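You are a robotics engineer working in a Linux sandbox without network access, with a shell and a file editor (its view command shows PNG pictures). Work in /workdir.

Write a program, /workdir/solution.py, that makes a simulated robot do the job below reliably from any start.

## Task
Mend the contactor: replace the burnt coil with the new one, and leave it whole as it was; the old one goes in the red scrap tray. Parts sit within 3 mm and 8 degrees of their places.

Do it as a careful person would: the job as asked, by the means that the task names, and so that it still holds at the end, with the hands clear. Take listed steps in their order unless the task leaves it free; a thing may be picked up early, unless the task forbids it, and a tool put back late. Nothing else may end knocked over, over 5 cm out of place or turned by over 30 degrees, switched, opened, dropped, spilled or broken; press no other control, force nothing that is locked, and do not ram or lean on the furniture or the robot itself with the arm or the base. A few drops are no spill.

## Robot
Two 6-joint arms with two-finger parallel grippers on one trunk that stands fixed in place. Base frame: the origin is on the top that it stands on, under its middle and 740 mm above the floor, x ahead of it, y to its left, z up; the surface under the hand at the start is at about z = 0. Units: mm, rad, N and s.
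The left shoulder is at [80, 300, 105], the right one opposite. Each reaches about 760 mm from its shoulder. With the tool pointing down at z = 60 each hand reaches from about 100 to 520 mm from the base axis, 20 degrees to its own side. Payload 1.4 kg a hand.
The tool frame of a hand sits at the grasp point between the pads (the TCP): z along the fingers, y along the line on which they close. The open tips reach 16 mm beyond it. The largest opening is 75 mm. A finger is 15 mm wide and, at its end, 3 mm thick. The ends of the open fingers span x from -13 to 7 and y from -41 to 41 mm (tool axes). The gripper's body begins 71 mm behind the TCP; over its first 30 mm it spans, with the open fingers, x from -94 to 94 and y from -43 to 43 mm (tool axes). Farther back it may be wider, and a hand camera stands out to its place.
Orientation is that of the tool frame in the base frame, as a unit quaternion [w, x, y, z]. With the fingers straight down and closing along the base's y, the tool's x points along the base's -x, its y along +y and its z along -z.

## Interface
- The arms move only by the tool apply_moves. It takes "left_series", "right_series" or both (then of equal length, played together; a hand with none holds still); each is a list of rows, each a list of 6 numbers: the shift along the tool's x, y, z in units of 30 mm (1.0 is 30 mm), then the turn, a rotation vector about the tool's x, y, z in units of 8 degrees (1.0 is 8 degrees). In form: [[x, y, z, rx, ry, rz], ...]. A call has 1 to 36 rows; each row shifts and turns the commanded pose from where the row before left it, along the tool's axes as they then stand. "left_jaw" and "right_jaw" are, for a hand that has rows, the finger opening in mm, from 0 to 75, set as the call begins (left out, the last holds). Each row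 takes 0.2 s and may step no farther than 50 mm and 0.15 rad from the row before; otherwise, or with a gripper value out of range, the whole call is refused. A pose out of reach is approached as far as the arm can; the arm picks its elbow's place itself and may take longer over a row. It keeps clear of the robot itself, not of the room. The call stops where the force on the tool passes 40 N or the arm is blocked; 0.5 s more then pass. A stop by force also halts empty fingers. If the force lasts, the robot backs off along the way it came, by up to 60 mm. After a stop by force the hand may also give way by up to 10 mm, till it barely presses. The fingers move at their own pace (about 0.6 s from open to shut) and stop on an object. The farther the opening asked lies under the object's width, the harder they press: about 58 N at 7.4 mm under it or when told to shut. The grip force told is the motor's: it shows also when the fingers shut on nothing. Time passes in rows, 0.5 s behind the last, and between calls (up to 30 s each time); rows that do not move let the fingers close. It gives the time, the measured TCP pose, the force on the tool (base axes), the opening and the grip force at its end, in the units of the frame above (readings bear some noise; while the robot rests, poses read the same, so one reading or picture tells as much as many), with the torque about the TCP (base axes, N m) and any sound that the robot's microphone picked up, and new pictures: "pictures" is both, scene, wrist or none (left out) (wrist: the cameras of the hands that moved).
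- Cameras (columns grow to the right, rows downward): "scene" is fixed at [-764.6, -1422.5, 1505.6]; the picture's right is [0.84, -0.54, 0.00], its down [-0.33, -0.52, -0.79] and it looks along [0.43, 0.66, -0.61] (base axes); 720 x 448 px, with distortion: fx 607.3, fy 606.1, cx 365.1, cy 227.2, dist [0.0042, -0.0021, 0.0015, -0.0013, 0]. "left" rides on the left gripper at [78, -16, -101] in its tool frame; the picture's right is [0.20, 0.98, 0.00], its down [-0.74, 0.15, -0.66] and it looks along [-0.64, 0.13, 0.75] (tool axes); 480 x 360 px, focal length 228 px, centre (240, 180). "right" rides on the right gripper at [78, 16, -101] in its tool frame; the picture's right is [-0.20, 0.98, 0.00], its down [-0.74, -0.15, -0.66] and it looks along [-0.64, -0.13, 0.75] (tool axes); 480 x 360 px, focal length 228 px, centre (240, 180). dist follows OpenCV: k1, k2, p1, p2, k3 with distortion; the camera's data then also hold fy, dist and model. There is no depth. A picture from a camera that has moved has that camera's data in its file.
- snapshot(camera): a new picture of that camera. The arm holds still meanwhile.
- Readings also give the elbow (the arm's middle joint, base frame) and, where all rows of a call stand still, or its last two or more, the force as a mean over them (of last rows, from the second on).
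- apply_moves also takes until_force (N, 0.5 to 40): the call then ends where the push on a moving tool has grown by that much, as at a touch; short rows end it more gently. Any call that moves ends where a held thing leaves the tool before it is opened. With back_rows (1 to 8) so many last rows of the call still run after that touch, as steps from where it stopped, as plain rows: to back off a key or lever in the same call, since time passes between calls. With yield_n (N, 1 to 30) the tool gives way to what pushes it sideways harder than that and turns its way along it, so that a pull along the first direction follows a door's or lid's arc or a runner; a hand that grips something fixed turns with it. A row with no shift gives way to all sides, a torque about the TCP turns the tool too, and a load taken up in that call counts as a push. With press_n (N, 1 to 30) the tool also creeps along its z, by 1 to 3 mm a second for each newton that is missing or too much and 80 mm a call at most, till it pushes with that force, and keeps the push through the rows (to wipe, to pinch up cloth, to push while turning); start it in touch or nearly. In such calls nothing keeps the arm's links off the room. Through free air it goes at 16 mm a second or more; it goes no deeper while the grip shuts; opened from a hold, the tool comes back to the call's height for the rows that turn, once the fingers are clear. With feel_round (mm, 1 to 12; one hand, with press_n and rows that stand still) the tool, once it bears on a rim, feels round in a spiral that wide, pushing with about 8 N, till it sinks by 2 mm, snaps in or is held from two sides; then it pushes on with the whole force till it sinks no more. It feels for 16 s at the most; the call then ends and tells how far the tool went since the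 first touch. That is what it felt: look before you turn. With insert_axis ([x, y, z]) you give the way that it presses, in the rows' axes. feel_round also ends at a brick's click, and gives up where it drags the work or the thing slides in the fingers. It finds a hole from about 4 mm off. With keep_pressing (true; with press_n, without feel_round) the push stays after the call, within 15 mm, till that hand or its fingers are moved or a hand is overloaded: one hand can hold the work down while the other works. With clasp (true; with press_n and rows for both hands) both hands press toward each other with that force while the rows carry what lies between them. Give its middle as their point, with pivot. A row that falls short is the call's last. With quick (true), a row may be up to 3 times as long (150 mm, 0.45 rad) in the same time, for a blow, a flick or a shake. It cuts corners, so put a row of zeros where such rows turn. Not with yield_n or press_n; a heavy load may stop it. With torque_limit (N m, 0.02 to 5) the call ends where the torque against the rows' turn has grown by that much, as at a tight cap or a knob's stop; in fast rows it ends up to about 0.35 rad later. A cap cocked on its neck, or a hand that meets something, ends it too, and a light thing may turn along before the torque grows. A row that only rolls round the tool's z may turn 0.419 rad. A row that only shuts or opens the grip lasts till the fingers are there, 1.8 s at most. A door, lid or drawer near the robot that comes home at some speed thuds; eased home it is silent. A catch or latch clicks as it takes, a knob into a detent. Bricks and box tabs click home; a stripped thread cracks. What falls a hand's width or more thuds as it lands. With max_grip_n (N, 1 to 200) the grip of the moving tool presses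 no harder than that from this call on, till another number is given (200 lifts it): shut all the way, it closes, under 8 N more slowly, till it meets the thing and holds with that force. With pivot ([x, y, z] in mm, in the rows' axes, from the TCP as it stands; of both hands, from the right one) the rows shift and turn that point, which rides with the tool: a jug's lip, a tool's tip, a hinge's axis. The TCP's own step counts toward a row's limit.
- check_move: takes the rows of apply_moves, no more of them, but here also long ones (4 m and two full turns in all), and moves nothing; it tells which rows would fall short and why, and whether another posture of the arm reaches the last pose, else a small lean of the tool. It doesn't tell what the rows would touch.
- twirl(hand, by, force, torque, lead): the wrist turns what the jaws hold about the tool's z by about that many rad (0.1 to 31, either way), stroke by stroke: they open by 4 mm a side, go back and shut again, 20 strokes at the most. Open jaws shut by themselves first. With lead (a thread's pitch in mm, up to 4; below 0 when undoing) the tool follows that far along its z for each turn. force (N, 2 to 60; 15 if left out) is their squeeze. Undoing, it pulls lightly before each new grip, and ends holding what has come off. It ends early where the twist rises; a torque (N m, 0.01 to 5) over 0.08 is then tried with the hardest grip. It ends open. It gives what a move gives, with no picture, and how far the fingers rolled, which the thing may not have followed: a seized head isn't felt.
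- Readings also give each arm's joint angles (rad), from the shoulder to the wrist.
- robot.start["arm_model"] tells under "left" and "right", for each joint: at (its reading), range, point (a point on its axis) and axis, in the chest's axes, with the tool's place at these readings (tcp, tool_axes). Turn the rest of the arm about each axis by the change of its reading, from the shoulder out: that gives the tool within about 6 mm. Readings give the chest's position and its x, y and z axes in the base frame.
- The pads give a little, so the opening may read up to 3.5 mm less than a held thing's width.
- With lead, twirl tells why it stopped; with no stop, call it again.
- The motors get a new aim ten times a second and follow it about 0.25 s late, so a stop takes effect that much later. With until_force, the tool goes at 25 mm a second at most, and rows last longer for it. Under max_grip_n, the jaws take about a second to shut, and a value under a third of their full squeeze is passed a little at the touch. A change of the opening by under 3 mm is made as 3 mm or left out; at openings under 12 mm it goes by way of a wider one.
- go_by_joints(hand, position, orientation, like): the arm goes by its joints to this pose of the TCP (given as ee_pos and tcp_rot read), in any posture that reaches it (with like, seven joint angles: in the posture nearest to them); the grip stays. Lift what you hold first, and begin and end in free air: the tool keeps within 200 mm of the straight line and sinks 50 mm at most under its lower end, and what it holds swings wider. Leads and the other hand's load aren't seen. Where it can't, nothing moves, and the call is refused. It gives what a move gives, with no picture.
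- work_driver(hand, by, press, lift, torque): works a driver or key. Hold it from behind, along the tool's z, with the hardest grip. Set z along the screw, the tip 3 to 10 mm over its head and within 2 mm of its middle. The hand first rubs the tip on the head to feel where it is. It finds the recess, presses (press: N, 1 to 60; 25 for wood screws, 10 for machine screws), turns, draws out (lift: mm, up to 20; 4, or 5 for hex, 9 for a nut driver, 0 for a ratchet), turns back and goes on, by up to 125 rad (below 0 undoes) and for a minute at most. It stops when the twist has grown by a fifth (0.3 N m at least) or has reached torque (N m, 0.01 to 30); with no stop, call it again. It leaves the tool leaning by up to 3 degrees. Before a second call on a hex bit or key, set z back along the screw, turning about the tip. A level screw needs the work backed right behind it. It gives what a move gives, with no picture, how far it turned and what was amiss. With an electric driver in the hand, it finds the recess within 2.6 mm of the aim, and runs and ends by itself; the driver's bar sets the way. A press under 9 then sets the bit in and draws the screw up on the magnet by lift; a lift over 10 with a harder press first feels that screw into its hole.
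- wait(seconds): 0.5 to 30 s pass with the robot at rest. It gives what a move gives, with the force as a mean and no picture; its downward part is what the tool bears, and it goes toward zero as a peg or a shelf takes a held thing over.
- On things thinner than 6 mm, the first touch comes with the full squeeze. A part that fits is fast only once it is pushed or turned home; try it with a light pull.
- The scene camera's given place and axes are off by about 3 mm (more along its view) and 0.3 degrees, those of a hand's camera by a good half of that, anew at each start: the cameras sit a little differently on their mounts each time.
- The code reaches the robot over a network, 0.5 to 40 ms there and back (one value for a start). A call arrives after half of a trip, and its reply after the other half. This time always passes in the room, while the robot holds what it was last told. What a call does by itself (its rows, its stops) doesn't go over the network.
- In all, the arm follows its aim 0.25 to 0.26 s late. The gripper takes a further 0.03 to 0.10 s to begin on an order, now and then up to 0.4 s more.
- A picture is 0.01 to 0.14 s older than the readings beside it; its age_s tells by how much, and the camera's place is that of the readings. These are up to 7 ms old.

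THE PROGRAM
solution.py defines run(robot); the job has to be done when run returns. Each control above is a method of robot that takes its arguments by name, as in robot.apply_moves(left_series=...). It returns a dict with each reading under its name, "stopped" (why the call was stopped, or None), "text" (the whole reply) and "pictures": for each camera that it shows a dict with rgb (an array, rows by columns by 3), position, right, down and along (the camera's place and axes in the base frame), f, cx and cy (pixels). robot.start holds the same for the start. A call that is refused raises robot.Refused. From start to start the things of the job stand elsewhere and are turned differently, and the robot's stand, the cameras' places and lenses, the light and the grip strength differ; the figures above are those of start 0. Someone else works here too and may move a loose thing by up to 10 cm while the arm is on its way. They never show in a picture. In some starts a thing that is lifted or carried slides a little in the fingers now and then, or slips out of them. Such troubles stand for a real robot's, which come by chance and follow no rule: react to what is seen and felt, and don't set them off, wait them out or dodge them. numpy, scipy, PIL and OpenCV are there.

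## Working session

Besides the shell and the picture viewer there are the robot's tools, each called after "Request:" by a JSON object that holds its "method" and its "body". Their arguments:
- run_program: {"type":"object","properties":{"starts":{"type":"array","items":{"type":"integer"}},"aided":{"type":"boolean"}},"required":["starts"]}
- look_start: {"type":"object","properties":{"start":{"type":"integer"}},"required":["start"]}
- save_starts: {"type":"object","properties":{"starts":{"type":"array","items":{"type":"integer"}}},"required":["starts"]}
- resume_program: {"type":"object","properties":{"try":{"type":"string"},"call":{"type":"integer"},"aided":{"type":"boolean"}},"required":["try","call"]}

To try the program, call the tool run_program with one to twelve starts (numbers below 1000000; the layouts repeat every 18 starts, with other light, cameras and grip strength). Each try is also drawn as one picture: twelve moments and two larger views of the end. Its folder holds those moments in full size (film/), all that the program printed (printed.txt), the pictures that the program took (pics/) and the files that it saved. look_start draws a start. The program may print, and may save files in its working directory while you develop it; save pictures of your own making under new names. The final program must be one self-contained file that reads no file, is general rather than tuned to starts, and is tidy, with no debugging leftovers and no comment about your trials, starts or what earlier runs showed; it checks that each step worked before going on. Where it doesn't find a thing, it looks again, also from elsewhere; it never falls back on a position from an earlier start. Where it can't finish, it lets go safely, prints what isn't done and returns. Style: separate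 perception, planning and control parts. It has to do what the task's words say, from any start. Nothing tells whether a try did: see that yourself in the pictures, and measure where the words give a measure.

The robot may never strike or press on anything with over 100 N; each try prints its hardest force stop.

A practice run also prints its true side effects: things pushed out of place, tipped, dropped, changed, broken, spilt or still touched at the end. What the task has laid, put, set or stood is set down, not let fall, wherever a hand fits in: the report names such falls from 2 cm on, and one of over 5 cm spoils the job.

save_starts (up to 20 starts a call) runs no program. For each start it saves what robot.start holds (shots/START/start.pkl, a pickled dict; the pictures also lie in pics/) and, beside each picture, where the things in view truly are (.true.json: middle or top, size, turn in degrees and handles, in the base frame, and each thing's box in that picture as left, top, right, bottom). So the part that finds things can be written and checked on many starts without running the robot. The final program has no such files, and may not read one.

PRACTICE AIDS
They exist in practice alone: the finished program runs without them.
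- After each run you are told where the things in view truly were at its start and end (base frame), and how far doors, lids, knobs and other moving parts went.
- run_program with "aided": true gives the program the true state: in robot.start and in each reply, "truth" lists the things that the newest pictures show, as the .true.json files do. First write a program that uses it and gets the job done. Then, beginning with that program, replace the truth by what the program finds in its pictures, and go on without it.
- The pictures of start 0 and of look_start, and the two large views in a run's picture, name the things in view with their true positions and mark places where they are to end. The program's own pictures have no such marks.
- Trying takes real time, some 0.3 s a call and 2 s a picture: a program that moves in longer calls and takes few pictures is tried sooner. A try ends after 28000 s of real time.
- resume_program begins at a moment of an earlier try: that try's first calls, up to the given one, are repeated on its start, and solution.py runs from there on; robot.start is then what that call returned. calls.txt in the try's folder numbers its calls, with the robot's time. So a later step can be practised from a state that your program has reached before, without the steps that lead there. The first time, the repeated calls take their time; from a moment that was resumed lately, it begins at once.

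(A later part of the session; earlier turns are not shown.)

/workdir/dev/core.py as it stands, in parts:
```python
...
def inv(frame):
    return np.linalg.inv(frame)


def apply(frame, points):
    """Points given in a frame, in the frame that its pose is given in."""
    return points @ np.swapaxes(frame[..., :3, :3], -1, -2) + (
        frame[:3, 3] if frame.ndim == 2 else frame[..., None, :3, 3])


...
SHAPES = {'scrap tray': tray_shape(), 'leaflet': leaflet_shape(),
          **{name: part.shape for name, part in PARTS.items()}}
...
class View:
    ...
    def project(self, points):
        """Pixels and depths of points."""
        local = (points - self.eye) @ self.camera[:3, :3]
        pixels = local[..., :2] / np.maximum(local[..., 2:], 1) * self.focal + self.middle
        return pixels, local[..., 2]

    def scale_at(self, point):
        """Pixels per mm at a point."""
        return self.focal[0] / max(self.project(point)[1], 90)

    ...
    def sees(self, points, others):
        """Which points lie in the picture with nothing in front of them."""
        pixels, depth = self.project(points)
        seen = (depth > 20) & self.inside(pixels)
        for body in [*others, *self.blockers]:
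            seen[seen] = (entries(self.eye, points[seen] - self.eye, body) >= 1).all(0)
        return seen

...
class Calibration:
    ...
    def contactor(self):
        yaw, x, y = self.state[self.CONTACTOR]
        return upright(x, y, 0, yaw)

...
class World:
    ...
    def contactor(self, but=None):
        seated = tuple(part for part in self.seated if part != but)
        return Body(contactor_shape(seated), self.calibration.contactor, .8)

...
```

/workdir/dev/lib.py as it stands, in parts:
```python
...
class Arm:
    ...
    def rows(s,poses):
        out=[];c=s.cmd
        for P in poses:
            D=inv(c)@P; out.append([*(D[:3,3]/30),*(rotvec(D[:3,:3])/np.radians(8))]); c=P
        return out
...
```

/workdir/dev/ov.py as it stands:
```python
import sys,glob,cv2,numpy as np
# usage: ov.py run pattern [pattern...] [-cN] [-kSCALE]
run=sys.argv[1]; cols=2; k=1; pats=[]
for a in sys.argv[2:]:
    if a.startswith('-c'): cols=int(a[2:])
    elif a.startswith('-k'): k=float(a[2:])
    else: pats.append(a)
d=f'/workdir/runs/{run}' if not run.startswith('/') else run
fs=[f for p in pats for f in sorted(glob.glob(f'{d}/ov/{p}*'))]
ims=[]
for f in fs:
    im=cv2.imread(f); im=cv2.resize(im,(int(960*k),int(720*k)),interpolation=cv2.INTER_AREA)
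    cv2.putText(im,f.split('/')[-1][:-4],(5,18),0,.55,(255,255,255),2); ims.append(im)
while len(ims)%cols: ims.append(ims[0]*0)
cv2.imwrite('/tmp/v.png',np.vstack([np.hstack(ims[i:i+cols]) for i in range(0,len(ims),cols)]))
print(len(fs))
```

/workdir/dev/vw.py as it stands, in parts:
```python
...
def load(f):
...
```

Request:
{"method": "run_program", "body": {"starts": [19,21,22,23,26,27,30,31,34,36,43,50], "aided": true}}

```text
start 19: the program ran to its end; ended at 823 s after 412 calls; force stops 0; side effects: none; picture: runs/026_start19/film.png
truly, at the start (base frame, mm): new coil middle [299.0, 238.0, 15.0], turned -8.0 degrees; contact carrier middle [300.0, 50.0, 91.0], turned -90.0 degrees; contactor cover middle [300.0, 50.0, 70.0], turned -90.0 degrees; red scrap tray middle [320.0, -220.0, 20.0], turned -90.0 degrees; contactor leaflet middle [544.0, 97.0, 133.0], turned -91.0 degrees; parts box middle [620.0, -420.0, 25.0], turned -96.0 degrees
truly, at the end (base frame, mm): contact carrier middle [300.0, 50.0, 91.0], turned -90.0 degrees; contactor cover middle [300.0, 50.0, 70.0], turned -90.0 degrees; burnt coil middle [320.0, -221.0, 18.0], turned 0.0 degrees; red scrap tray top [320.0, -220.0, 3.0], turned -90.0 degrees; red scrap tray middle [320.0, -220.0, 20.0], turned -90.0 degrees; parts box middle [620.0, -420.0, 25.0], turned -96.0 degrees
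Trouble: the cover slipped out of the fingers.
Trouble: the cover slipped out of the fingers.
Trouble: the armature slipped out of the fingers.
Done: the new coil is in, the contactor is whole, the burnt coil is in the scrap tray.
calls 412 time 823 cpu 257

start 21: the program ran to its end; ended at 542 s after 277 calls; force stops 0; side effects: none; picture: runs/026_start21/film.png
truly, at the start (base frame, mm): new coil middle [231.0, 180.0, 15.0], turned -43.0 degrees; contact carrier middle [300.0, 50.0, 91.0], turned -90.0 degrees; contactor cover middle [300.0, 50.0, 70.0], turned -90.0 degrees; red scrap tray top [320.0, -220.0, 3.0], turned -90.0 degrees; red scrap tray middle [320.0, -220.0, 20.0], turned -90.0 degrees; parts box middle [620.0, -420.0, 25.0], turned -96.0 degrees; contactor leaflet middle [535.0, -32.0, 133.0], turned -86.0 degrees
truly, at the end (base frame, mm): contact carrier middle [300.0, 50.0, 91.0], turned -90.0 degrees; contactor cover middle [300.0, 50.0, 70.0], turned -90.0 degrees; burnt coil middle [324.0, -221.0, 18.0], turned -1.0 degrees; red scrap tray top [320.0, -220.0, 3.0], turned -90.0 degrees; red scrap tray middle [320.0, -220.0, 20.0], turned -90.0 degrees; parts box middle [620.0, -420.0, 25.0], turned -96.0 degrees
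Done: the new coil is in, the contactor is whole, the burnt coil is in the scrap tray.
calls 277 time 542 cpu 150

start 22: the program ran to its end; ended at 1869 s after 928 calls; force stops 0; side effects: none; picture: runs/026_start22/film.png
truly, at the start (base frame, mm): new coil middle [272.0, 71.0, 15.0], turned 152.0 degrees; contactor cover middle [250.0, -100.0, 70.0], turned -90.0 degrees; red scrap tray top [270.0, -370.0, 3.0], turned -90.0 degrees; red scrap tray middle [270.0, -370.0, 20.0], turned -90.0 degrees; contactor leaflet middle [497.0, -126.0, 133.0], turned -89.0 degrees; parts box middle [570.0, -570.0, 25.0], turned -96.0 degrees
truly, at the end (base frame, mm): contactor cover middle [250.0, -100.0, 70.0], turned -90.0 degrees; burnt coil middle [280.0, -390.0, 18.0], turned 174.0 degrees; red scrap tray top [274.0, -386.0, 3.0], turned -96.0 degrees; red scrap tray middle [274.0, -386.0, 20.0], turned -96.0 degrees; contactor leaflet middle [497.0, -126.0, 133.0], turned -89.0 degrees; parts box middle [570.0, -570.0, 25.0], turned -96.0 degrees
Trouble: the contact carrier slipped out of the fingers.
Trouble: the armature slipped out of the fingers.
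Trouble: the armature did not come to rest on the bench.
Trouble: the armature does not go into its seat.
Trouble: the armature does not show where it should.
Trouble: the fingers met something on their way round the contact carrier.
Trouble: the contact carrier does not show in the cover.
Trouble: the contact carrier is nowhere to be seen.
Trouble: the contact carrier is nowhere to be seen.
Not done: cover to the bench; contact carrier to the contactor; cover to the contactor
calls 928 time 1869 cpu 695

start 23: the program ran to its end; ended at 681 s after 343 calls; force stops 0; side effects: none; picture: runs/026_start23/film.png
truly, at the start (base frame, mm): new coil middle [231.0, -16.0, 15.0], turned 168.0 degrees; contact carrier middle [300.0, -150.0, 91.0], turned -90.0 degrees; contactor cover middle [300.0, -150.0, 70.0], turned -90.0 degrees; red scrap tray top [320.0, -420.0, 3.0], turned -90.0 degrees; red scrap tray middle [320.0, -420.0, 20.0], turned -90.0 degrees; contactor leaflet middle [529.0, -67.0, 133.0], turned -84.0 degrees; parts box middle [620.0, -620.0, 25.0], turned -96.0 degrees
truly, at the end (base frame, mm): new coil middle [300.0, -150.0, 46.0], turned 90.0 degrees; contact carrier middle [299.0, -150.0, 91.0], turned -90.0 degrees; contactor cover middle [300.0, -150.0, 70.0], turned -90.0 degrees; burnt coil middle [322.0, -422.0, 18.0], turned 179.0 degrees; red scrap tray top [320.0, -420.0, 3.0], turned -90.0 degrees; red scrap tray middle [320.0, -420.0, 20.0], turned -90.0 degrees
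Trouble: the scrap tray has been moved.
Trouble: the new coil slipped out of the fingers.
Trouble: the contact carrier slipped out of the fingers.
Trouble: the contact carrier does not show between the fingers.
Done: the new coil is in, the contactor is whole, the burnt coil is in the scrap tray.
calls 343 time 681 cpu 223

start 26: the program ran to its end; ended at 178 s after 75 calls; force stops 0; side effects: none; picture: runs/026_start26/film.png
truly, at the start (base frame, mm): new coil middle [114.0, -54.0, 15.0], turned 103.0 degrees; contact carrier middle [247.0, -106.0, 91.0], turned -45.0 degrees; contactor cover middle [247.0, -106.0, 70.0], turned -45.0 degrees; red scrap tray top [453.0, -283.0, 3.0], turned -45.0 degrees; red scrap tray middle [453.0, -283.0, 20.0], turned -45.0 degrees; spray bottle middle [552.0, 339.0, 255.0], turned 135.0 degrees; contactor leaflet middle [467.0, 36.0, 133.0], turned -43.0 degrees; duct cover middle [438.0, 580.0, 123.0], turned 135.0 degrees; parts box middle [806.0, -212.0, 25.0], turned -51.0 degrees
truly, at the end (base frame, mm): new coil middle [114.0, -54.0, 15.0], turned 103.0 degrees; steel armature middle [247.0, -106.0, 67.0], turned -45.0 degrees; contact carrier middle [247.0, -106.0, 91.0], turned -45.0 degrees; contactor cover middle [380.0, -273.0, 44.0], turned 159.0 degrees; burnt coil middle [247.0, -106.0, 46.0], turned -45.0 degrees; red scrap tray top [480.0, -311.0, 3.0], turned -34.0 degrees; spray bottle middle [552.0, 339.0, 255.0], turned 135.0 degrees; red scrap tray middle [480.0, -311.0, 20.0], turned -34.0 degrees; sponge middle [191.0, 757.0, 136.0]; contactor leaflet middle [467.0, 36.0, 133.0], turned -43.0 degrees
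Trouble: the cover slipped out of the fingers.
Trouble: no hand can take the cover to the bench.
Trouble: no hand can take the cover to the bench.
Trouble: no hand can take the cover to the bench.
Trouble: no hand can take the cover to the bench.
Trouble: no hand can take the cover to the bench.
Trouble: no hand can take the cover to the bench.
Trouble: no hand can take the cover to the bench.
Trouble: no hand can take the cover to the bench.
Trouble: no hand can take the cover to the bench.
Trouble: no hand can take the cover to the bench.
Trouble: no hand can take the cover to the bench.
Trouble: no hand can take the cover to the bench.
Trouble: no hand can take the cover to the bench.
Trouble: no hand can take the cover to the bench.
Trouble: no hand can take the cover to the bench.
Not done: contact carrier to the bench; armature to the bench; burnt coil to the scrap tray; new coil to the contactor; armature to the contactor; contact carrier to the contactor; cover to the contactor
calls 75 time 178 cpu 73

start 27: the program ran to its end; ended at 575 s after 291 calls; force stops 0; side effects: none; picture: runs/026_start27/film.png
truly, at the start (base frame, mm): contact carrier middle [300.0, 50.0, 91.0], turned -90.0 degrees; contactor cover middle [300.0, 50.0, 70.0], turned -90.0 degrees; red scrap tray top [320.0, -220.0, 3.0], turned -90.0 degrees; red scrap tray middle [320.0, -220.0, 20.0], turned -90.0 degrees; contactor leaflet middle [543.0, 134.0, 133.0], turned -97.0 degrees; parts box middle [620.0, -420.0, 25.0], turned -96.0 degrees
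truly, at the end (base frame, mm): contact carrier middle [300.0, 50.0, 91.0], turned -90.0 degrees; contactor cover middle [300.0, 50.0, 70.0], turned -90.0 degrees; burnt coil middle [320.0, -220.0, 18.0], turned -1.0 degrees; red scrap tray top [320.0, -220.0, 3.0], turned -90.0 degrees; red scrap tray middle [320.0, -220.0, 20.0], turned -90.0 degrees; contactor leaflet middle [543.0, 134.0, 133.0], turned -97.0 degrees; parts box middle [620.0, -420.0, 25.0], turned -96.0 degrees
Trouble: the new coil slipped out of the fingers.
Done: the new coil is in, the contactor is whole, the burnt coil is in the scrap tray.
calls 291 time 575 cpu 185

start 30: the program ran to its end; ended at 179 s after 80 calls; force stops 0; side effects: none; picture: runs/026_start30/film.png
truly, at the start (base frame, mm): new coil middle [173.0, 59.0, 15.0], turned 49.0 degrees; contact carrier middle [200.0, -100.0, 91.0], turned -90.0 degrees; contactor cover middle [200.0, -100.0, 70.0], turned -90.0 degrees; red scrap tray top [220.0, -370.0, 3.0], turned -90.0 degrees; red scrap tray middle [220.0, -370.0, 20.0], turned -90.0 degrees; contactor leaflet middle [419.0, -66.0, 133.0], turned -98.0 degrees; parts box middle [520.0, -570.0, 25.0], turned -96.0 degrees
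truly, at the end (base frame, mm): new coil middle [173.0, 59.0, 15.0], turned 49.0 degrees; steel armature middle [200.0, -100.0, 67.0], turned -90.0 degrees; contact carrier middle [200.0, -100.0, 91.0], turned -90.0 degrees; contactor cover middle [462.0, -235.0, 52.0], turned 83.0 degrees; red scrap tray top [208.0, -372.0, 3.0], turned -90.0 degrees; red scrap tray middle [208.0, -372.0, 20.0], turned -90.0 degrees; parts box middle [520.0, -570.0, 25.0], turned -96.0 degrees; contactor leaflet middle [419.0, -52.0, 133.0], turned -97.0 degrees
Trouble: the cover slipped out of the fingers.
Trouble: no hand can take the cover to the bench.
Trouble: no hand can take the cover to the bench.
Trouble: no hand can take the cover to the bench.
Trouble: no hand can take the cover to the bench.
Trouble: no hand can take the cover to the bench.
Trouble: no hand can take the cover to the bench.
Trouble: no hand can take the cover to the bench.
Trouble: no hand can take the cover to the bench.
Trouble: no hand can take the cover to the bench.
Trouble: no hand can take the cover to the bench.
Trouble: no hand can take the cover to the bench.
Trouble: no hand can take the cover to the bench.
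Trouble: no hand can take the cover to the bench.
Trouble: no hand can take the cover to the bench.
Trouble: no hand can take the cover to the bench.
Not done: contact carrier to the bench; armature to the bench; burnt coil to the scrap tray; new coil to the contactor; armature to the contactor; contact carrier to the contactor; cover to the contactor
calls 80 time 179 cpu 67

start 31: the program ran to its end; ended at 1499 s after 1062 calls; force stops 0; side effects: none; picture: runs/026_start31/film.png
truly, at the start (base frame, mm): new coil middle [333.0, 207.0, 15.0], turned -149.0 degrees; contact carrier middle [300.0, 50.0, 91.0], turned -90.0 degrees; contactor cover middle [300.0, 50.0, 70.0], turned -90.0 degrees; red scrap tray middle [320.0, -220.0, 20.0], turned -90.0 degrees; contactor leaflet middle [540.0, 126.0, 133.0], turned -100.0 degrees; parts box middle [620.0, -420.0, 25.0], turned -96.0 degrees
truly, at the end (base frame, mm): new coil middle [301.0, 49.0, 46.0], turned -90.0 degrees; steel armature middle [300.0, 50.0, 73.0], turned 90.0 degrees; contact carrier middle [247.0, 297.0, 18.0], turned 74.0 degrees; contactor cover middle [182.0, -103.0, 44.0], turned -151.0 degrees; burnt coil middle [318.0, -220.0, 18.0], turned -1.0 degrees; red scrap tray top [320.0, -220.0, 3.0], turned -90.0 degrees; red scrap tray middle [320.0, -220.0, 20.0], turned -90.0 degrees; contactor leaflet middle [540.0, 126.0, 133.0], turned -100.0 degrees
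Trouble: the armature slipped out of the fingers.
Trouble: the armature slipped out of the fingers.
Trouble: the armature does not go into its seat.
Trouble: the armature does not go into its seat.
Trouble: the armature does not go into its seat.
Trouble: the contact carrier does not go into its seat.
Trouble: there is no place for the contact carrier.
Trouble: there is no place for the contact carrier.
Trouble: there is no place for the contact carrier.
Trouble: there is no place for the contact carrier.
Trouble: there is no place for the contact carrier.
Trouble: there is no place for the contact carrier.
Trouble: there is no place for the contact carrier.
Trouble: there is no place for the contact carrier.
Trouble: there is no place for the contact carrier.
Trouble: there is no place for the contact carrier.
Not done: contact carrier to the contactor; cover to the contactor
calls 1062 time 1499 cpu 407

start 34: the program ran to its end; ended at 1358 s after 637 calls; force stops 0; side effects: none; picture: runs/026_start34/film.png
truly, at the start (base frame, mm): new coil middle [161.0, 55.0, 15.0], turned -120.0 degrees; contact carrier middle [200.0, -100.0, 91.0], turned -90.0 degrees; contactor cover middle [200.0, -100.0, 70.0], turned -90.0 degrees; red scrap tray top [220.0, -370.0, 3.0], turned -90.0 degrees; red scrap tray middle [220.0, -370.0, 20.0], turned -90.0 degrees; contactor leaflet middle [461.0, -54.0, 133.0], turned -93.0 degrees; parts box middle [520.0, -570.0, 25.0], turned -96.0 degrees; duct cover middle [820.0, 250.0, 123.0], turned 90.0 degrees
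truly, at the end (base frame, mm): new coil middle [199.0, -101.0, 46.0], turned -90.0 degrees; steel armature middle [200.0, -100.0, 67.0], turned -90.0 degrees; contact carrier middle [200.0, -100.0, 91.0], turned -90.0 degrees; contactor cover middle [200.0, -100.0, 70.0], turned -90.0 degrees; burnt coil middle [221.0, -368.0, 18.0], turned -91.0 degrees; red scrap tray top [220.0, -371.0, 3.0], turned -91.0 degrees; red scrap tray middle [220.0, -371.0, 20.0], turned -91.0 degrees; parts box middle [520.0, -570.0, 25.0], turned -96.0 degrees; contactor leaflet middle [461.0, -54.0, 133.0], turned -93.0 degrees
Trouble: the burnt coil slipped out of the fingers.
Trouble: the fingers did not close on the burnt coil.
Trouble: the fingers did not close on the burnt coil.
Trouble: the fingers did not close on the burnt coil.
Trouble: the fingers did not close on the burnt coil.
Trouble: the armature slipped out of the fingers.
Done: the new coil is in, the contactor is whole, the burnt coil is in the scrap tray.
calls 637 time 1358 cpu 552

start 36: the program ran to its end; ended at 620 s after 320 calls; force stops 0; side effects: none; picture: runs/026_start36/film.png
truly, at the start (base frame, mm): new coil middle [80.0, 145.0, 15.0], turned 36.0 degrees; contact carrier middle [300.0, 50.0, 91.0], turned -90.0 degrees; contactor cover middle [300.0, 50.0, 70.0], turned -90.0 degrees; red scrap tray top [320.0, -220.0, 3.0], turned -90.0 degrees; red scrap tray middle [320.0, -220.0, 20.0], turned -90.0 degrees; contactor leaflet middle [512.0, -45.0, 133.0], turned -89.0 degrees; parts box middle [620.0, -420.0, 25.0], turned -96.0 degrees
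truly, at the end (base frame, mm): contact carrier middle [301.0, 49.0, 91.0], turned -90.0 degrees; contactor cover middle [300.0, 50.0, 70.0], turned -90.0 degrees; burnt coil middle [319.0, -221.0, 18.0], turned -1.0 degrees; red scrap tray top [320.0, -220.0, 3.0], turned -90.0 degrees; red scrap tray middle [320.0, -220.0, 20.0], turned -90.0 degrees
Trouble: the contact carrier slipped out of the fingers.
Trouble: the contact carrier slipped out of the fingers.
Done: the new coil is in, the contactor is whole, the burnt coil is in the scrap tray.
calls 320 time 620 cpu 191

start 43: the program ran to its end; ended at 1061 s after 646 calls; force stops 0; side effects: none; picture: runs/026_start43/film.png
truly, at the start (base frame, mm): new coil middle [20.0, 88.0, 15.0], turned -23.0 degrees; contactor cover middle [200.0, -50.0, 70.0], turned -90.0 degrees; red scrap tray top [220.0, -320.0, 3.0], turned -90.0 degrees; red scrap tray middle [220.0, -320.0, 20.0], turned -90.0 degrees; contactor leaflet middle [461.0, -98.0, 133.0], turned -93.0 degrees; parts box middle [520.0, -520.0, 25.0], turned -96.0 degrees; spray bottle middle [730.0, 50.0, 255.0], turned 90.0 degrees; duct cover middle [820.0, 300.0, 123.0], turned 90.0 degrees
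truly, at the end (base frame, mm): new coil middle [200.0, -50.0, 46.0], turned 91.0 degrees; steel armature middle [201.0, -49.0, 73.0], turned -90.0 degrees; contact carrier middle [201.0, -49.0, 97.0], turned -89.0 degrees; contactor cover middle [228.0, 130.0, 44.0], turned -60.0 degrees; burnt coil middle [219.0, -322.0, 18.0], turned -180.0 degrees; red scrap tray top [220.0, -320.0, 3.0], turned -90.0 degrees; red scrap tray middle [220.0, -320.0, 20.0], turned -90.0 degrees; parts box middle [520.0, -520.0, 25.0], turned -96.0 degrees; contactor leaflet middle [461.0, -98.0, 133.0], turned -93.0 degrees
Trouble: the armature slipped out of the fingers.
Trouble: the armature did not come to rest on the bench.
Trouble: the fingers met something on their way round the armature.
Trouble: the contact carrier does not go into its seat.
Trouble: there is no place for the contact carrier.
Trouble: there is no place for the contact carrier.
Trouble: there is no place for the contact carrier.
Trouble: there is no place for the contact carrier.
Trouble: there is no place for the contact carrier.
Trouble: there is no place for the contact carrier.
Trouble: there is no place for the contact carrier.
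Trouble: there is no place for the contact carrier.
Trouble: there is no place for the contact carrier.
Trouble: there is no place for the contact carrier.
Trouble: there is no place for the contact carrier.
Trouble: there is no place for the contact carrier.
Not done: contact carrier to the contactor; cover to the contactor
calls 646 time 1061 cpu 288

start 50: the program ran to its end; ended at 753 s after 406 calls; force stops 0; side effects: none; picture: runs/026_start50/film.png
truly, at the start (base frame, mm): new coil middle [55.0, -72.0, 15.0], turned 133.0 degrees; contact carrier middle [283.0, -71.0, 91.0], turned -45.0 degrees; contactor cover middle [283.0, -71.0, 70.0], turned -45.0 degrees; red scrap tray top [488.0, -247.0, 3.0], turned -45.0 degrees; red scrap tray middle [488.0, -247.0, 20.0], turned -45.0 degrees; spray bottle middle [587.0, 375.0, 255.0], turned 135.0 degrees; contactor leaflet middle [468.0, 84.0, 133.0], turned -44.0 degrees; duct cover middle [474.0, 615.0, 123.0], turned 135.0 degrees; insulated screwdriver middle [799.0, 332.0, 133.0], turned 147.0 degrees
truly, at the end (base frame, mm): new coil middle [283.0, -71.0, 46.0], turned 135.0 degrees; contact carrier middle [283.0, -71.0, 91.0], turned -45.0 degrees; contactor cover middle [283.0, -71.0, 70.0], turned -45.0 degrees; burnt coil middle [489.0, -250.0, 18.0], turned -134.0 degrees; red scrap tray top [488.0, -247.0, 3.0], turned -45.0 degrees; duct cover middle [474.0, 615.0, 123.0], turned 135.0 degrees; red scrap tray middle [488.0, -247.0, 20.0], turned -45.0 degrees; spray bottle middle [587.0, 375.0, 255.0], turned 135.0 degrees; contactor leaflet middle [468.0, 84.0, 133.0], turned -44.0 degrees
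Trouble: the armature slipped out of the fingers.
Trouble: the contact carrier slipped out of the fingers.
Done: the new coil is in, the contactor is whole, the burnt coil is in the scrap tray.
calls 406 time 753 cpu 234
```

```bash
cd /workdir && for r in 31 43; do echo "== $r"; grep -E "INJECT|TROUBLE|locate armature|sits armature|plan cost" runs/026_start$r/log.txt | sed -E 's/ +/ /g; s/ t ?[0-9.]+\]/]/' | awk '/INJECT|TROUBLE/{p=1} p' | awk '/plan cost/{if(last==$1)next; last=$1} {print}' | grep -v "no place" | cut -c1-190 | head -32; done
```

```text
== 31
[ 84] INJECT drop armature [322.61 152.22 89.49] yaw 0.8 tilt 2.8
[ 86] TROUBLE Trouble('the armature slipped out of the fingers')
[ 96] locate armature fallen r228 merit 5.2 score 5.43 q 0.49 n 319 [302.56 170.77 -0.73] yaw 137.5 tilt 0.3 up [-0. 0. 1.] ERR [-0.2 -0.7 -1.5] yaw 0.0 5.3s
[ 96] plan cost 2.6 right w46 grip-tilt 15 scrap tray target [ 329.71 -215.06 -1.87] yaw 91.1 tilt 0.5
[125] plan cost 18.0 left w20 grip-tilt 10 bench target [273.04 356.47 0. ] yaw 0.0 tilt 0.0
[130] locate armature fallen r30 merit 5.5 score 4.70 q 0.54 n 364 [306.86 175.92 0.82] yaw -41.6 tilt 2.4 up [ 0.03 -0.03 1. ] ERR [ 0.9 -0.2 0.1] yaw -0.1 2.9s
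[130] plan cost 20.0 left w58 grip-tilt 6 bench target [243.07 356.46 0. ] yaw 120.0 tilt 0.0
[134] locate armature fallen r30 merit 5.4 score 4.92 q 0.51 n 431 [306.48 176.57 0.52] yaw -41.6 tilt 1.0 up [0.01 0.01 1. ] ERR [ 0.3 -0.1 -0.2] yaw -0.0 4.4s
[143] INJECT drop armature [271.96 282.65 64.3 ] yaw 53.8 tilt 17.8
[145] TROUBLE Trouble('the armature slipped out of the fingers')
[155] locate armature fallen r228 merit 5.4 score 5.95 q 0.55 n 236 [272.79 285.83 0.86] yaw -108.5 tilt 0.2 up [ 0. -0. 1.] ERR [0.4 0.2 0.1] yaw 0.1 5.0s
[155] plan cost 1.4 left w46 grip-tilt 15 contactor target [302.96 56.31 31. ] yaw 1.4 tilt 0.0
[187] plan cost 3.0 left w20 grip-tilt 15 contactor target [302.57 56.58 55.5 ] yaw 1.4 tilt 0.0
[191] locate armature fallen r30 merit 5.4 score 5.74 q 0.54 n 314 [270.33 286.53 1.71] yaw 71.5 tilt 1.8 up [-0.02 0.03 1. ] ERR [-1.2 0.8 1. ] yaw 0.1 3.9s
[356] TROUBLE Trouble('the armature does not go into its seat')
[360] plan cost 5.2 left w20 grip-tilt 17 bench target [332.38 236.79 0. ] yaw 0.0 tilt 0.0
[371] locate armature fallen r30 merit 4.7 score 2.12 q 0.55 n 120 [334.48 238.32 1.04] yaw 179.7 tilt 0.2 up [ 0. -0. 1.] ERR [1.3 0.8 0.3] yaw 0.3 1.8s
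[371] plan cost 4.6 left w46 grip-tilt 15 bench target [362.62 356.72 0. ] yaw 0.0 tilt 0.0
[376] plan cost 2.2 left w20 grip-tilt 10 contactor target [302.6 56.67 55.5 ] yaw 1.4 tilt 0.0
[380] locate armature fallen r30 merit 5.6 score 4.23 q 0.59 n 241 [333.81 238.26 -0.23] yaw -0.2 tilt 2.2 up [-0.04 -0.01 1. ] ERR [ 1.2 0.8 -1. ] yaw 0.4 1.9s
[566] TROUBLE Trouble('the armature does not go into its seat')
[570] plan cost 4.4 left w19 grip-tilt 11 bench target [332.45 236.73 0. ] yaw 0.0 tilt 0.0
[581] locate armature fallen r30 merit 5.2 score 2.35 q 0.58 n 126 [333.15 238.13 -1.38] yaw -0.1 tilt 0.4 up [-0.01 -0. 1. ] ERR [ 2.2 0.6 -2.1] yaw -0.5 1.4s
[581] plan cost 4.5 left w46 grip-tilt 15 bench target [362.47 356.72 0. ] yaw 0.0 tilt 0.0
[586] plan cost 1.7 left w20 grip-tilt 15 contactor target [302.34 56.79 55.5 ] yaw 1.4 tilt 0.0
[590] locate armature fallen r30 merit 5.5 score 4.38 q 0.56 n 242 [332.87 238.21 -1.03] yaw -0.0 tilt 0.6 up [-0.01 -0. 1. ] ERR [ 2.2 0.6 -1.8] yaw -0.5 2.9s
[760] TROUBLE Trouble('the armature does not go into its seat')
[764] plan cost 5.5 left w19 grip-tilt 17 bench target [332.07 236.94 0. ] yaw 0.0 tilt 0.0
[775] locate armature fallen r30 merit 4.9 score 2.24 q 0.56 n 121 [333.53 236.63 0.65] yaw 0.0 tilt 0.2 up [-0. 0. 1.] 1.4s
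[775] plan cost 5.3 left w46 grip-tilt 20 bench target [332.21 356.87 0. ] yaw 0.0 tilt 0.0
[780] plan cost 2.6 left w20 grip-tilt 25 contactor target [302.19 56.84 55.5 ] yaw 1.4 tilt 0.0
[784] locate armature fallen r30 merit 5.6 score 4.30 q 0.57 n 248 [334.18 236.89 -0.44] yaw 0.1 tilt 0.5 up [-0.01 -0. 1. ] 2.1s
== 43
[188] INJECT drop armature [292.76 61.46 114.9 ] yaw -12.6 tilt 6.2
[190] TROUBLE Trouble('the armature slipped out of the fingers')
[200] locate armature fallen r228 merit 5.6 score 3.58 q 0.59 n 220 [260.3 39.22 22.52] yaw 173.7 tilt 26.0 up [ 0.04 -0.44 -0.9 ] ERR [-0.3 -1.7 0.4] yaw -0.6 5.0s
[200] plan cost 71.1 left w58 grip-tilt 150 bench target [190.42 242.72 18.94] yaw 120.0 tilt 63.2
[204] locate armature fallen r30 merit 5.8 score 5.61 q 0.60 n 334 [260.27 39.12 20.9 ] yaw 173.7 tilt 23.5 up [ 0.04 -0.4 -0.92] ERR [-0.5 -1.4 -1.4] yaw -0.6 3.0s
[231] locate armature fallen r30 merit 3.1 score 0.86 q 0.44 n 172 [217.28 257.73 11.63] yaw 118.5 tilt 89.7 up [-0.01 -1. -0.01] ERR [ 1.6 0.6 -0.4] yaw -0.7 0.8s
[231] plan cost 29.1 left w58 grip-tilt 66 bench target [349.28 222.02 3.8 ] yaw -0.0 tilt 22.7
[234] locate armature fallen r30 merit 4.5 score 1.98 q 0.46 n 351 [217.82 259.57 10.44] yaw 118.8 tilt 89.3 up [-0.01 -1. -0.01] ERR [ 2.2 2.4 -1.7] yaw -0.5 1.4s
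[255] TROUBLE Trouble('the armature did not come to rest on the bench')
[259] plan cost 40.5 left w57 grip-tilt 82 bench target [234.8 238.02 9.85] yaw -150.0 tilt 90.0
[270] locate armature fallen r30 merit 3.5 score 1.46 q 0.39 n 168 [229.47 239.76 7.95] yaw 30.2 tilt 89.8 up [-0. -1. -0.] 0.9s
[270] plan cost 30.2 left w58 grip-tilt 48 bench target [230.77 250.54 2.8 ] yaw -30.0 tilt 16.5
[273] locate armature fallen r30 merit 4.4 score 1.84 q 0.47 n 357 [229.35 239.03 5.42] yaw -150.6 tilt 79.2 up [0.01 0.98 0.19] 1.7s
[273] plan cost 27.9 left w58 grip-tilt 36 bench target [229.07 247.57 0. ] yaw -30.0 tilt 0.0
[275] locate armature fallen r30 merit 5.1 score 2.54 q 0.45 n 540 [229.57 238.94 5.23] yaw -150.2 tilt 78.7 up [0.01 0.98 0.2 ] 2.8s
[282] TROUBLE Trouble('the fingers met something on their way round the armature')
[292] locate armature fallen r228 merit 5.8 score 5.48 q 0.62 n 249 [226.57 247.3 -0.21] yaw -146.6 tilt 0.1 up [-0. -0. 1.] 3.0s
[292] plan cost 9.0 right w46 grip-tilt 15 bench target [109.04 127.38 0. ] yaw 0.0 tilt 0.0
[297] plan cost 7.9 left w20 grip-tilt 0 contactor target [199.04 -52.62 55.5 ] yaw 0.3 tilt 0.0
[302] locate armature fallen r30 merit 6.0 score 6.09 q 0.64 n 318 [224.94 247.93 -2.61] yaw -146.9 tilt 0.3 up [ 0. -0.01 1. ] 1.6s
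[413] sits armature True q 0.73 n 119 rel [ 0.28 -0.16 2.36] [ 0.02 -1.94 0.44] ERR [-1.1 -0.2 -3.9] yaw -0.6
[413] plan cost 2.2 right w36 grip-tilt 20 contactor target [199.12 -52.33 71. ] yaw 0.3 tilt 0.0
[596] TROUBLE Trouble('the contact carrier does not go into its seat')
```

```bash
cd /workdir/dev && cat > tr.py <<'E'
"""tr.py run name: the true poses of a thing over a run"""
import pickle,glob,sys
last=None
for f in sorted(glob.glob(f'/workdir/runs/{sys.argv[1]}/vw/*.pkl'),key=lambda f:int(f.split('/')[-1].split('_')[0])):
    n=int(f.split('/')[-1].split('_')[0])
    if len(sys.argv)>3 and not int(sys.argv[3])<=n<=int(sys.argv[4]): continue
    for k,t in pickle.load(open(f,'rb'))['truth'].items():
        s=(t['centre'],t.get('yaw'),t.get('tilt'))
        if sys.argv[2] in k and s!=last: print(n,*s,end=' | '); last=s
print()
E
python tr.py 026_start31 armature 80 230; python tr.py 026_start43 armature 185 415; python - <<'E'
import pickle
print(pickle.load(open('/workdir/runs/026_start31/vw/191_left.pkl','rb'))['truth']['steel armature'])
E
cd ..; python dev/ov.py 026_start31 '130_loc' '134_loc' '191_loc' '380_loc' -c2 -k.8
```

```text
83 [299.0, 50.0, 92.0] -90.0 1 | 92 [306.0, 170.0, 12.0] 47.0 180 | 142 [302.0, 171.0, 37.0] 47.0 179 | 151 [275.0, 280.0, 12.0] 160.0 180 | 201 [275.0, 279.0, 39.0] 161.0 180 | 203 [296.0, 49.0, 94.0] 90.0 178 | 206 [297.0, 50.0, 77.0] 89.0 178 | 208 [298.0, 49.0, 77.0] 89.0 178 | 212 [298.0, 49.0, 73.0] 90.0 179 | 215 [297.0, 49.0, 79.0] 90.0 179 | 217 [298.0, 48.0, 78.0] 90.0 180 | 219 [299.0, 49.0, 78.0] 90.0 180 | 221 [298.0, 50.0, 74.0] 90.0 179 | 223 [300.0, 49.0, 78.0] 90.0 180 | 225 [298.0, 51.0, 74.0] 90.0 179 | 227 [299.0, 50.0, 77.0] 90.0 179 | 
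187 [345.0, 223.0, 39.0] -119.0 1 | 196 [261.0, 38.0, 12.0] 84.0 180 | 221 [258.0, 35.0, 94.0] 84.0 180 | 223 [196.0, 250.0, 43.0] -149.0 137 | 231 [208.0, 254.0, 12.0] -151.0 180 | 241 [208.0, 255.0, 13.0] -151.0 178 | 249 [202.0, 257.0, 36.0] -153.0 179 | 251 [353.0, 227.0, 42.0] -116.0 96 | 259 [351.0, 224.0, 44.0] -99.0 94 | 262 [226.0, 251.0, 41.0] 120.0 161 | 310 [227.0, 253.0, 39.0] 124.0 179 | 313 [202.0, -46.0, 93.0] -90.0 178 | 315 [199.0, -51.0, 92.0] -90.0 179 | 317 [202.0, -50.0, 78.0] -90.0 180 | 321 [202.0, -48.0, 74.0] -89.0 177 | 325 [202.0, -48.0, 74.0] -90.0 177 | 327 [203.0, -50.0, 74.0] -90.0 177 | 329 [202.0, -49.0, 74.0] -90.0 177 | 334 [202.0, -48.0, 74.0] -90.0 176 | 337 [202.0, -47.0, 80.0] -90.0 176 | 339 [202.0, -49.0, 80.0] -89.0 176 | 343 [201.0, -48.0, 74.0] -89.0 176 | 346 [201.0, -48.0, 79.0] -89.0 176 | 348 [203.0, -51.0, 80.0] -89.0 176 | 350 [203.0, -49.0, 80.0] -89.0 176 | 354 [202.0, -49.0, 74.0] -89.0 176 | 357 [202.0, -50.0, 82.0] -89.0 176 | 361 [203.0, -50.0, 82.0] -89.0 176 | 365 [202.0, -49.0, 74.0] -89.0 176 | 368 [202.0, -48.0, 78.0] -89.0 177 | 370 [204.0, -51.0, 79.0] -89.0 176 | 372 [203.0, -49.0, 78.0] -89.0 176 | 376 [202.0, -49.0, 74.0] -90.0 177 | 379 [202.0, -49.0, 81.0] -90.0 177 | 381 [204.0, -49.0, 80.0] -90.0 176 | 385 [203.0, -48.0, 74.0] -89.0 176 | 388 [203.0, -49.0, 79.0] -89.0 176 | 390 [201.0, -47.0, 77.0] -89.0 177 | 392 [199.0, -50.0, 76.0] -89.0 177 | 394 [200.0, -49.0, 77.0] -89.0 177 | 398 [200.0, -50.0, 74.0] -90.0 177 | 401 [200.0, -51.0, 79.0] -90.0 177 | 403 [200.0, -50.0, 78.0] -90.0 177 | 405 [200.0, -50.0, 78.0] -89.0 177 | 409 [200.0, -50.0, 74.0] -89.0 177 | 413 [201.0, -50.0, 73.0] -89.0 180 | 
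{'name': 'steel armature', 'centre': [275.0, 280.0, 12.0], 'size': [20.0, 88.0, 23.0], 'yaw': 160.0, 'tilt': 180, 'foot_top_z': [0.0, 23.0]}
4
```

View /tmp/v.png

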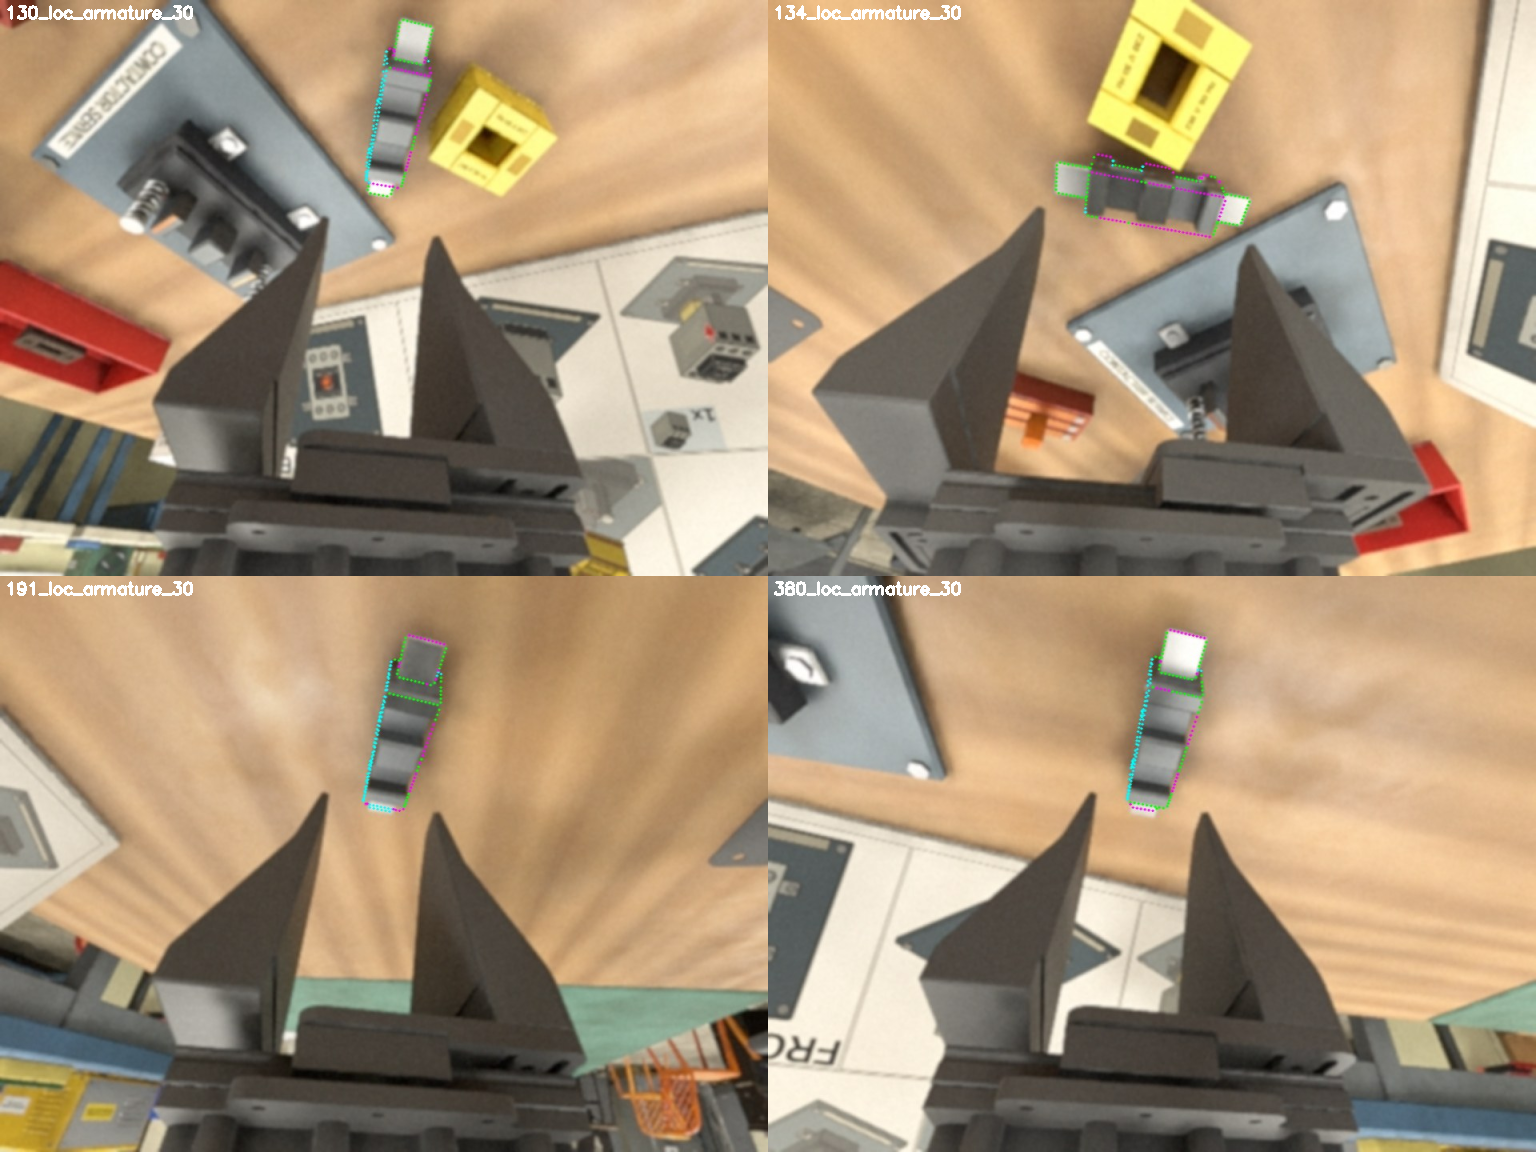

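```bash
cd /workdir/dev && export OMP_NUM_THREADS=1 OPENBLAS_NUM_THREADS=1 && cat > stset.py <<'E'
"""collect views of loose parts with their true tilt"""
import pickle,glob,sys,numpy as np,collections
import core as c, vw
from core import *
out=[]
for f in sorted(glob.glob('/workdir/runs/0[12]*/vw/*.pkl')):
    if 'scene' in f: continue
    try: d=pickle.load(open(f,'rb'))
    except Exception: continue
    if d.get('C') is None or not d['world'].contactor_found: continue
    for name in ('armature','new coil','burnt coil','contact carrier','cover'):
        t=d['truth'].get(vw.NAMES.get(name,name))
        if not t or 'foot_top_z' not in t and 'tilt' in t: pass
        if not t or any(h[2]==name for h in d['hands'].values()): continue
        ctr=apply(d['world'].calibration.contactor@inv(d['C']),np.array(t['centre'],float))
        if np.linalg.norm(ctr[:2]-d['world'].calibration.contactor[:2,3])<10: continue
        loc=apply(inv(d['camera']),ctr); px=loc[:2]/max(loc[2],1)*228
        if loc[2]>20 and abs(px[0])<210 and abs(px[1])<150 and np.linalg.norm(loc)<340:
            out.append((f,name,ctr,t,np.linalg.norm(loc)))
pickle.dump(out,open('stset.pkl','wb'))
print(collections.Counter((n,round(t.get('tilt',0)/30)*30) for f,n,_,t,_ in out))
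E
python stset.py
```

```text
Counter({('contact carrier', 0): 824, ('cover', 0): 491, ('new coil', 0): 334, ('armature', 0): 324, ('burnt coil', 0): 261, ('armature', 90): 87, ('armature', 180): 45, ('cover', 90): 14, ('contact carrier', 30): 13, ('new coil', 180): 13, ('burnt coil', 180): 6, ('contact carrier', 90): 5, ('contact carrier', 60): 2, ('cover', 180): 2, ('cover', 150): 1})
```

```bash
cd /workdir/dev && export OMP_NUM_THREADS=1 OPENBLAS_NUM_THREADS=1 && cat > stshow.py <<'E'
import pickle,sys,numpy as np,cv2
import core as c, vw
from core import *
S=pickle.load(open('stset.pkl','rb')); rng=np.random.default_rng(int(sys.argv[1])); rows=[]
for a in sys.argv[2:]:
    name,tilt=a.split(':'); sel=[s for s in S if s[1]==name and abs(s[3].get('tilt',0)-int(tilt))<10]; ims=[]
    for i in rng.permutation(len(sel)):
        f,_,ctr,t,dist=sel[i]; v,w,h,_=vw.load(f)
        if not v.sees(ctr[None],[])[0]: continue
        p=v.project(ctr)[0]; r=int(SHAPES[name].size*.75*v.scale_at(ctr))
        im=cv2.getRectSubPix(v.image,(2*r,2*r),tuple(map(float,p)))[:,:,::-1]
        im=cv2.resize(im,(200,200),interpolation=cv2.INTER_CUBIC).clip(0,255).astype(np.uint8)
        cv2.putText(im,f"{tilt} {f.split('/')[3].replace('start','')}:{f.split('/')[-1][:3]} {dist:.0f}",(2,12),0,.4,(0,0,255),1); ims.append(im)
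        if len(ims)==9: break
    while len(ims)<9: ims.append(ims[0]*0)
    rows.append(np.hstack(ims))
cv2.imwrite('/tmp/v.png',np.vstack(rows))
E
python stshow.py 0 armature:0 armature:90 armature:180 armature:180 'new coil:180' 'burnt coil:180'
```

```text
(no output)
```

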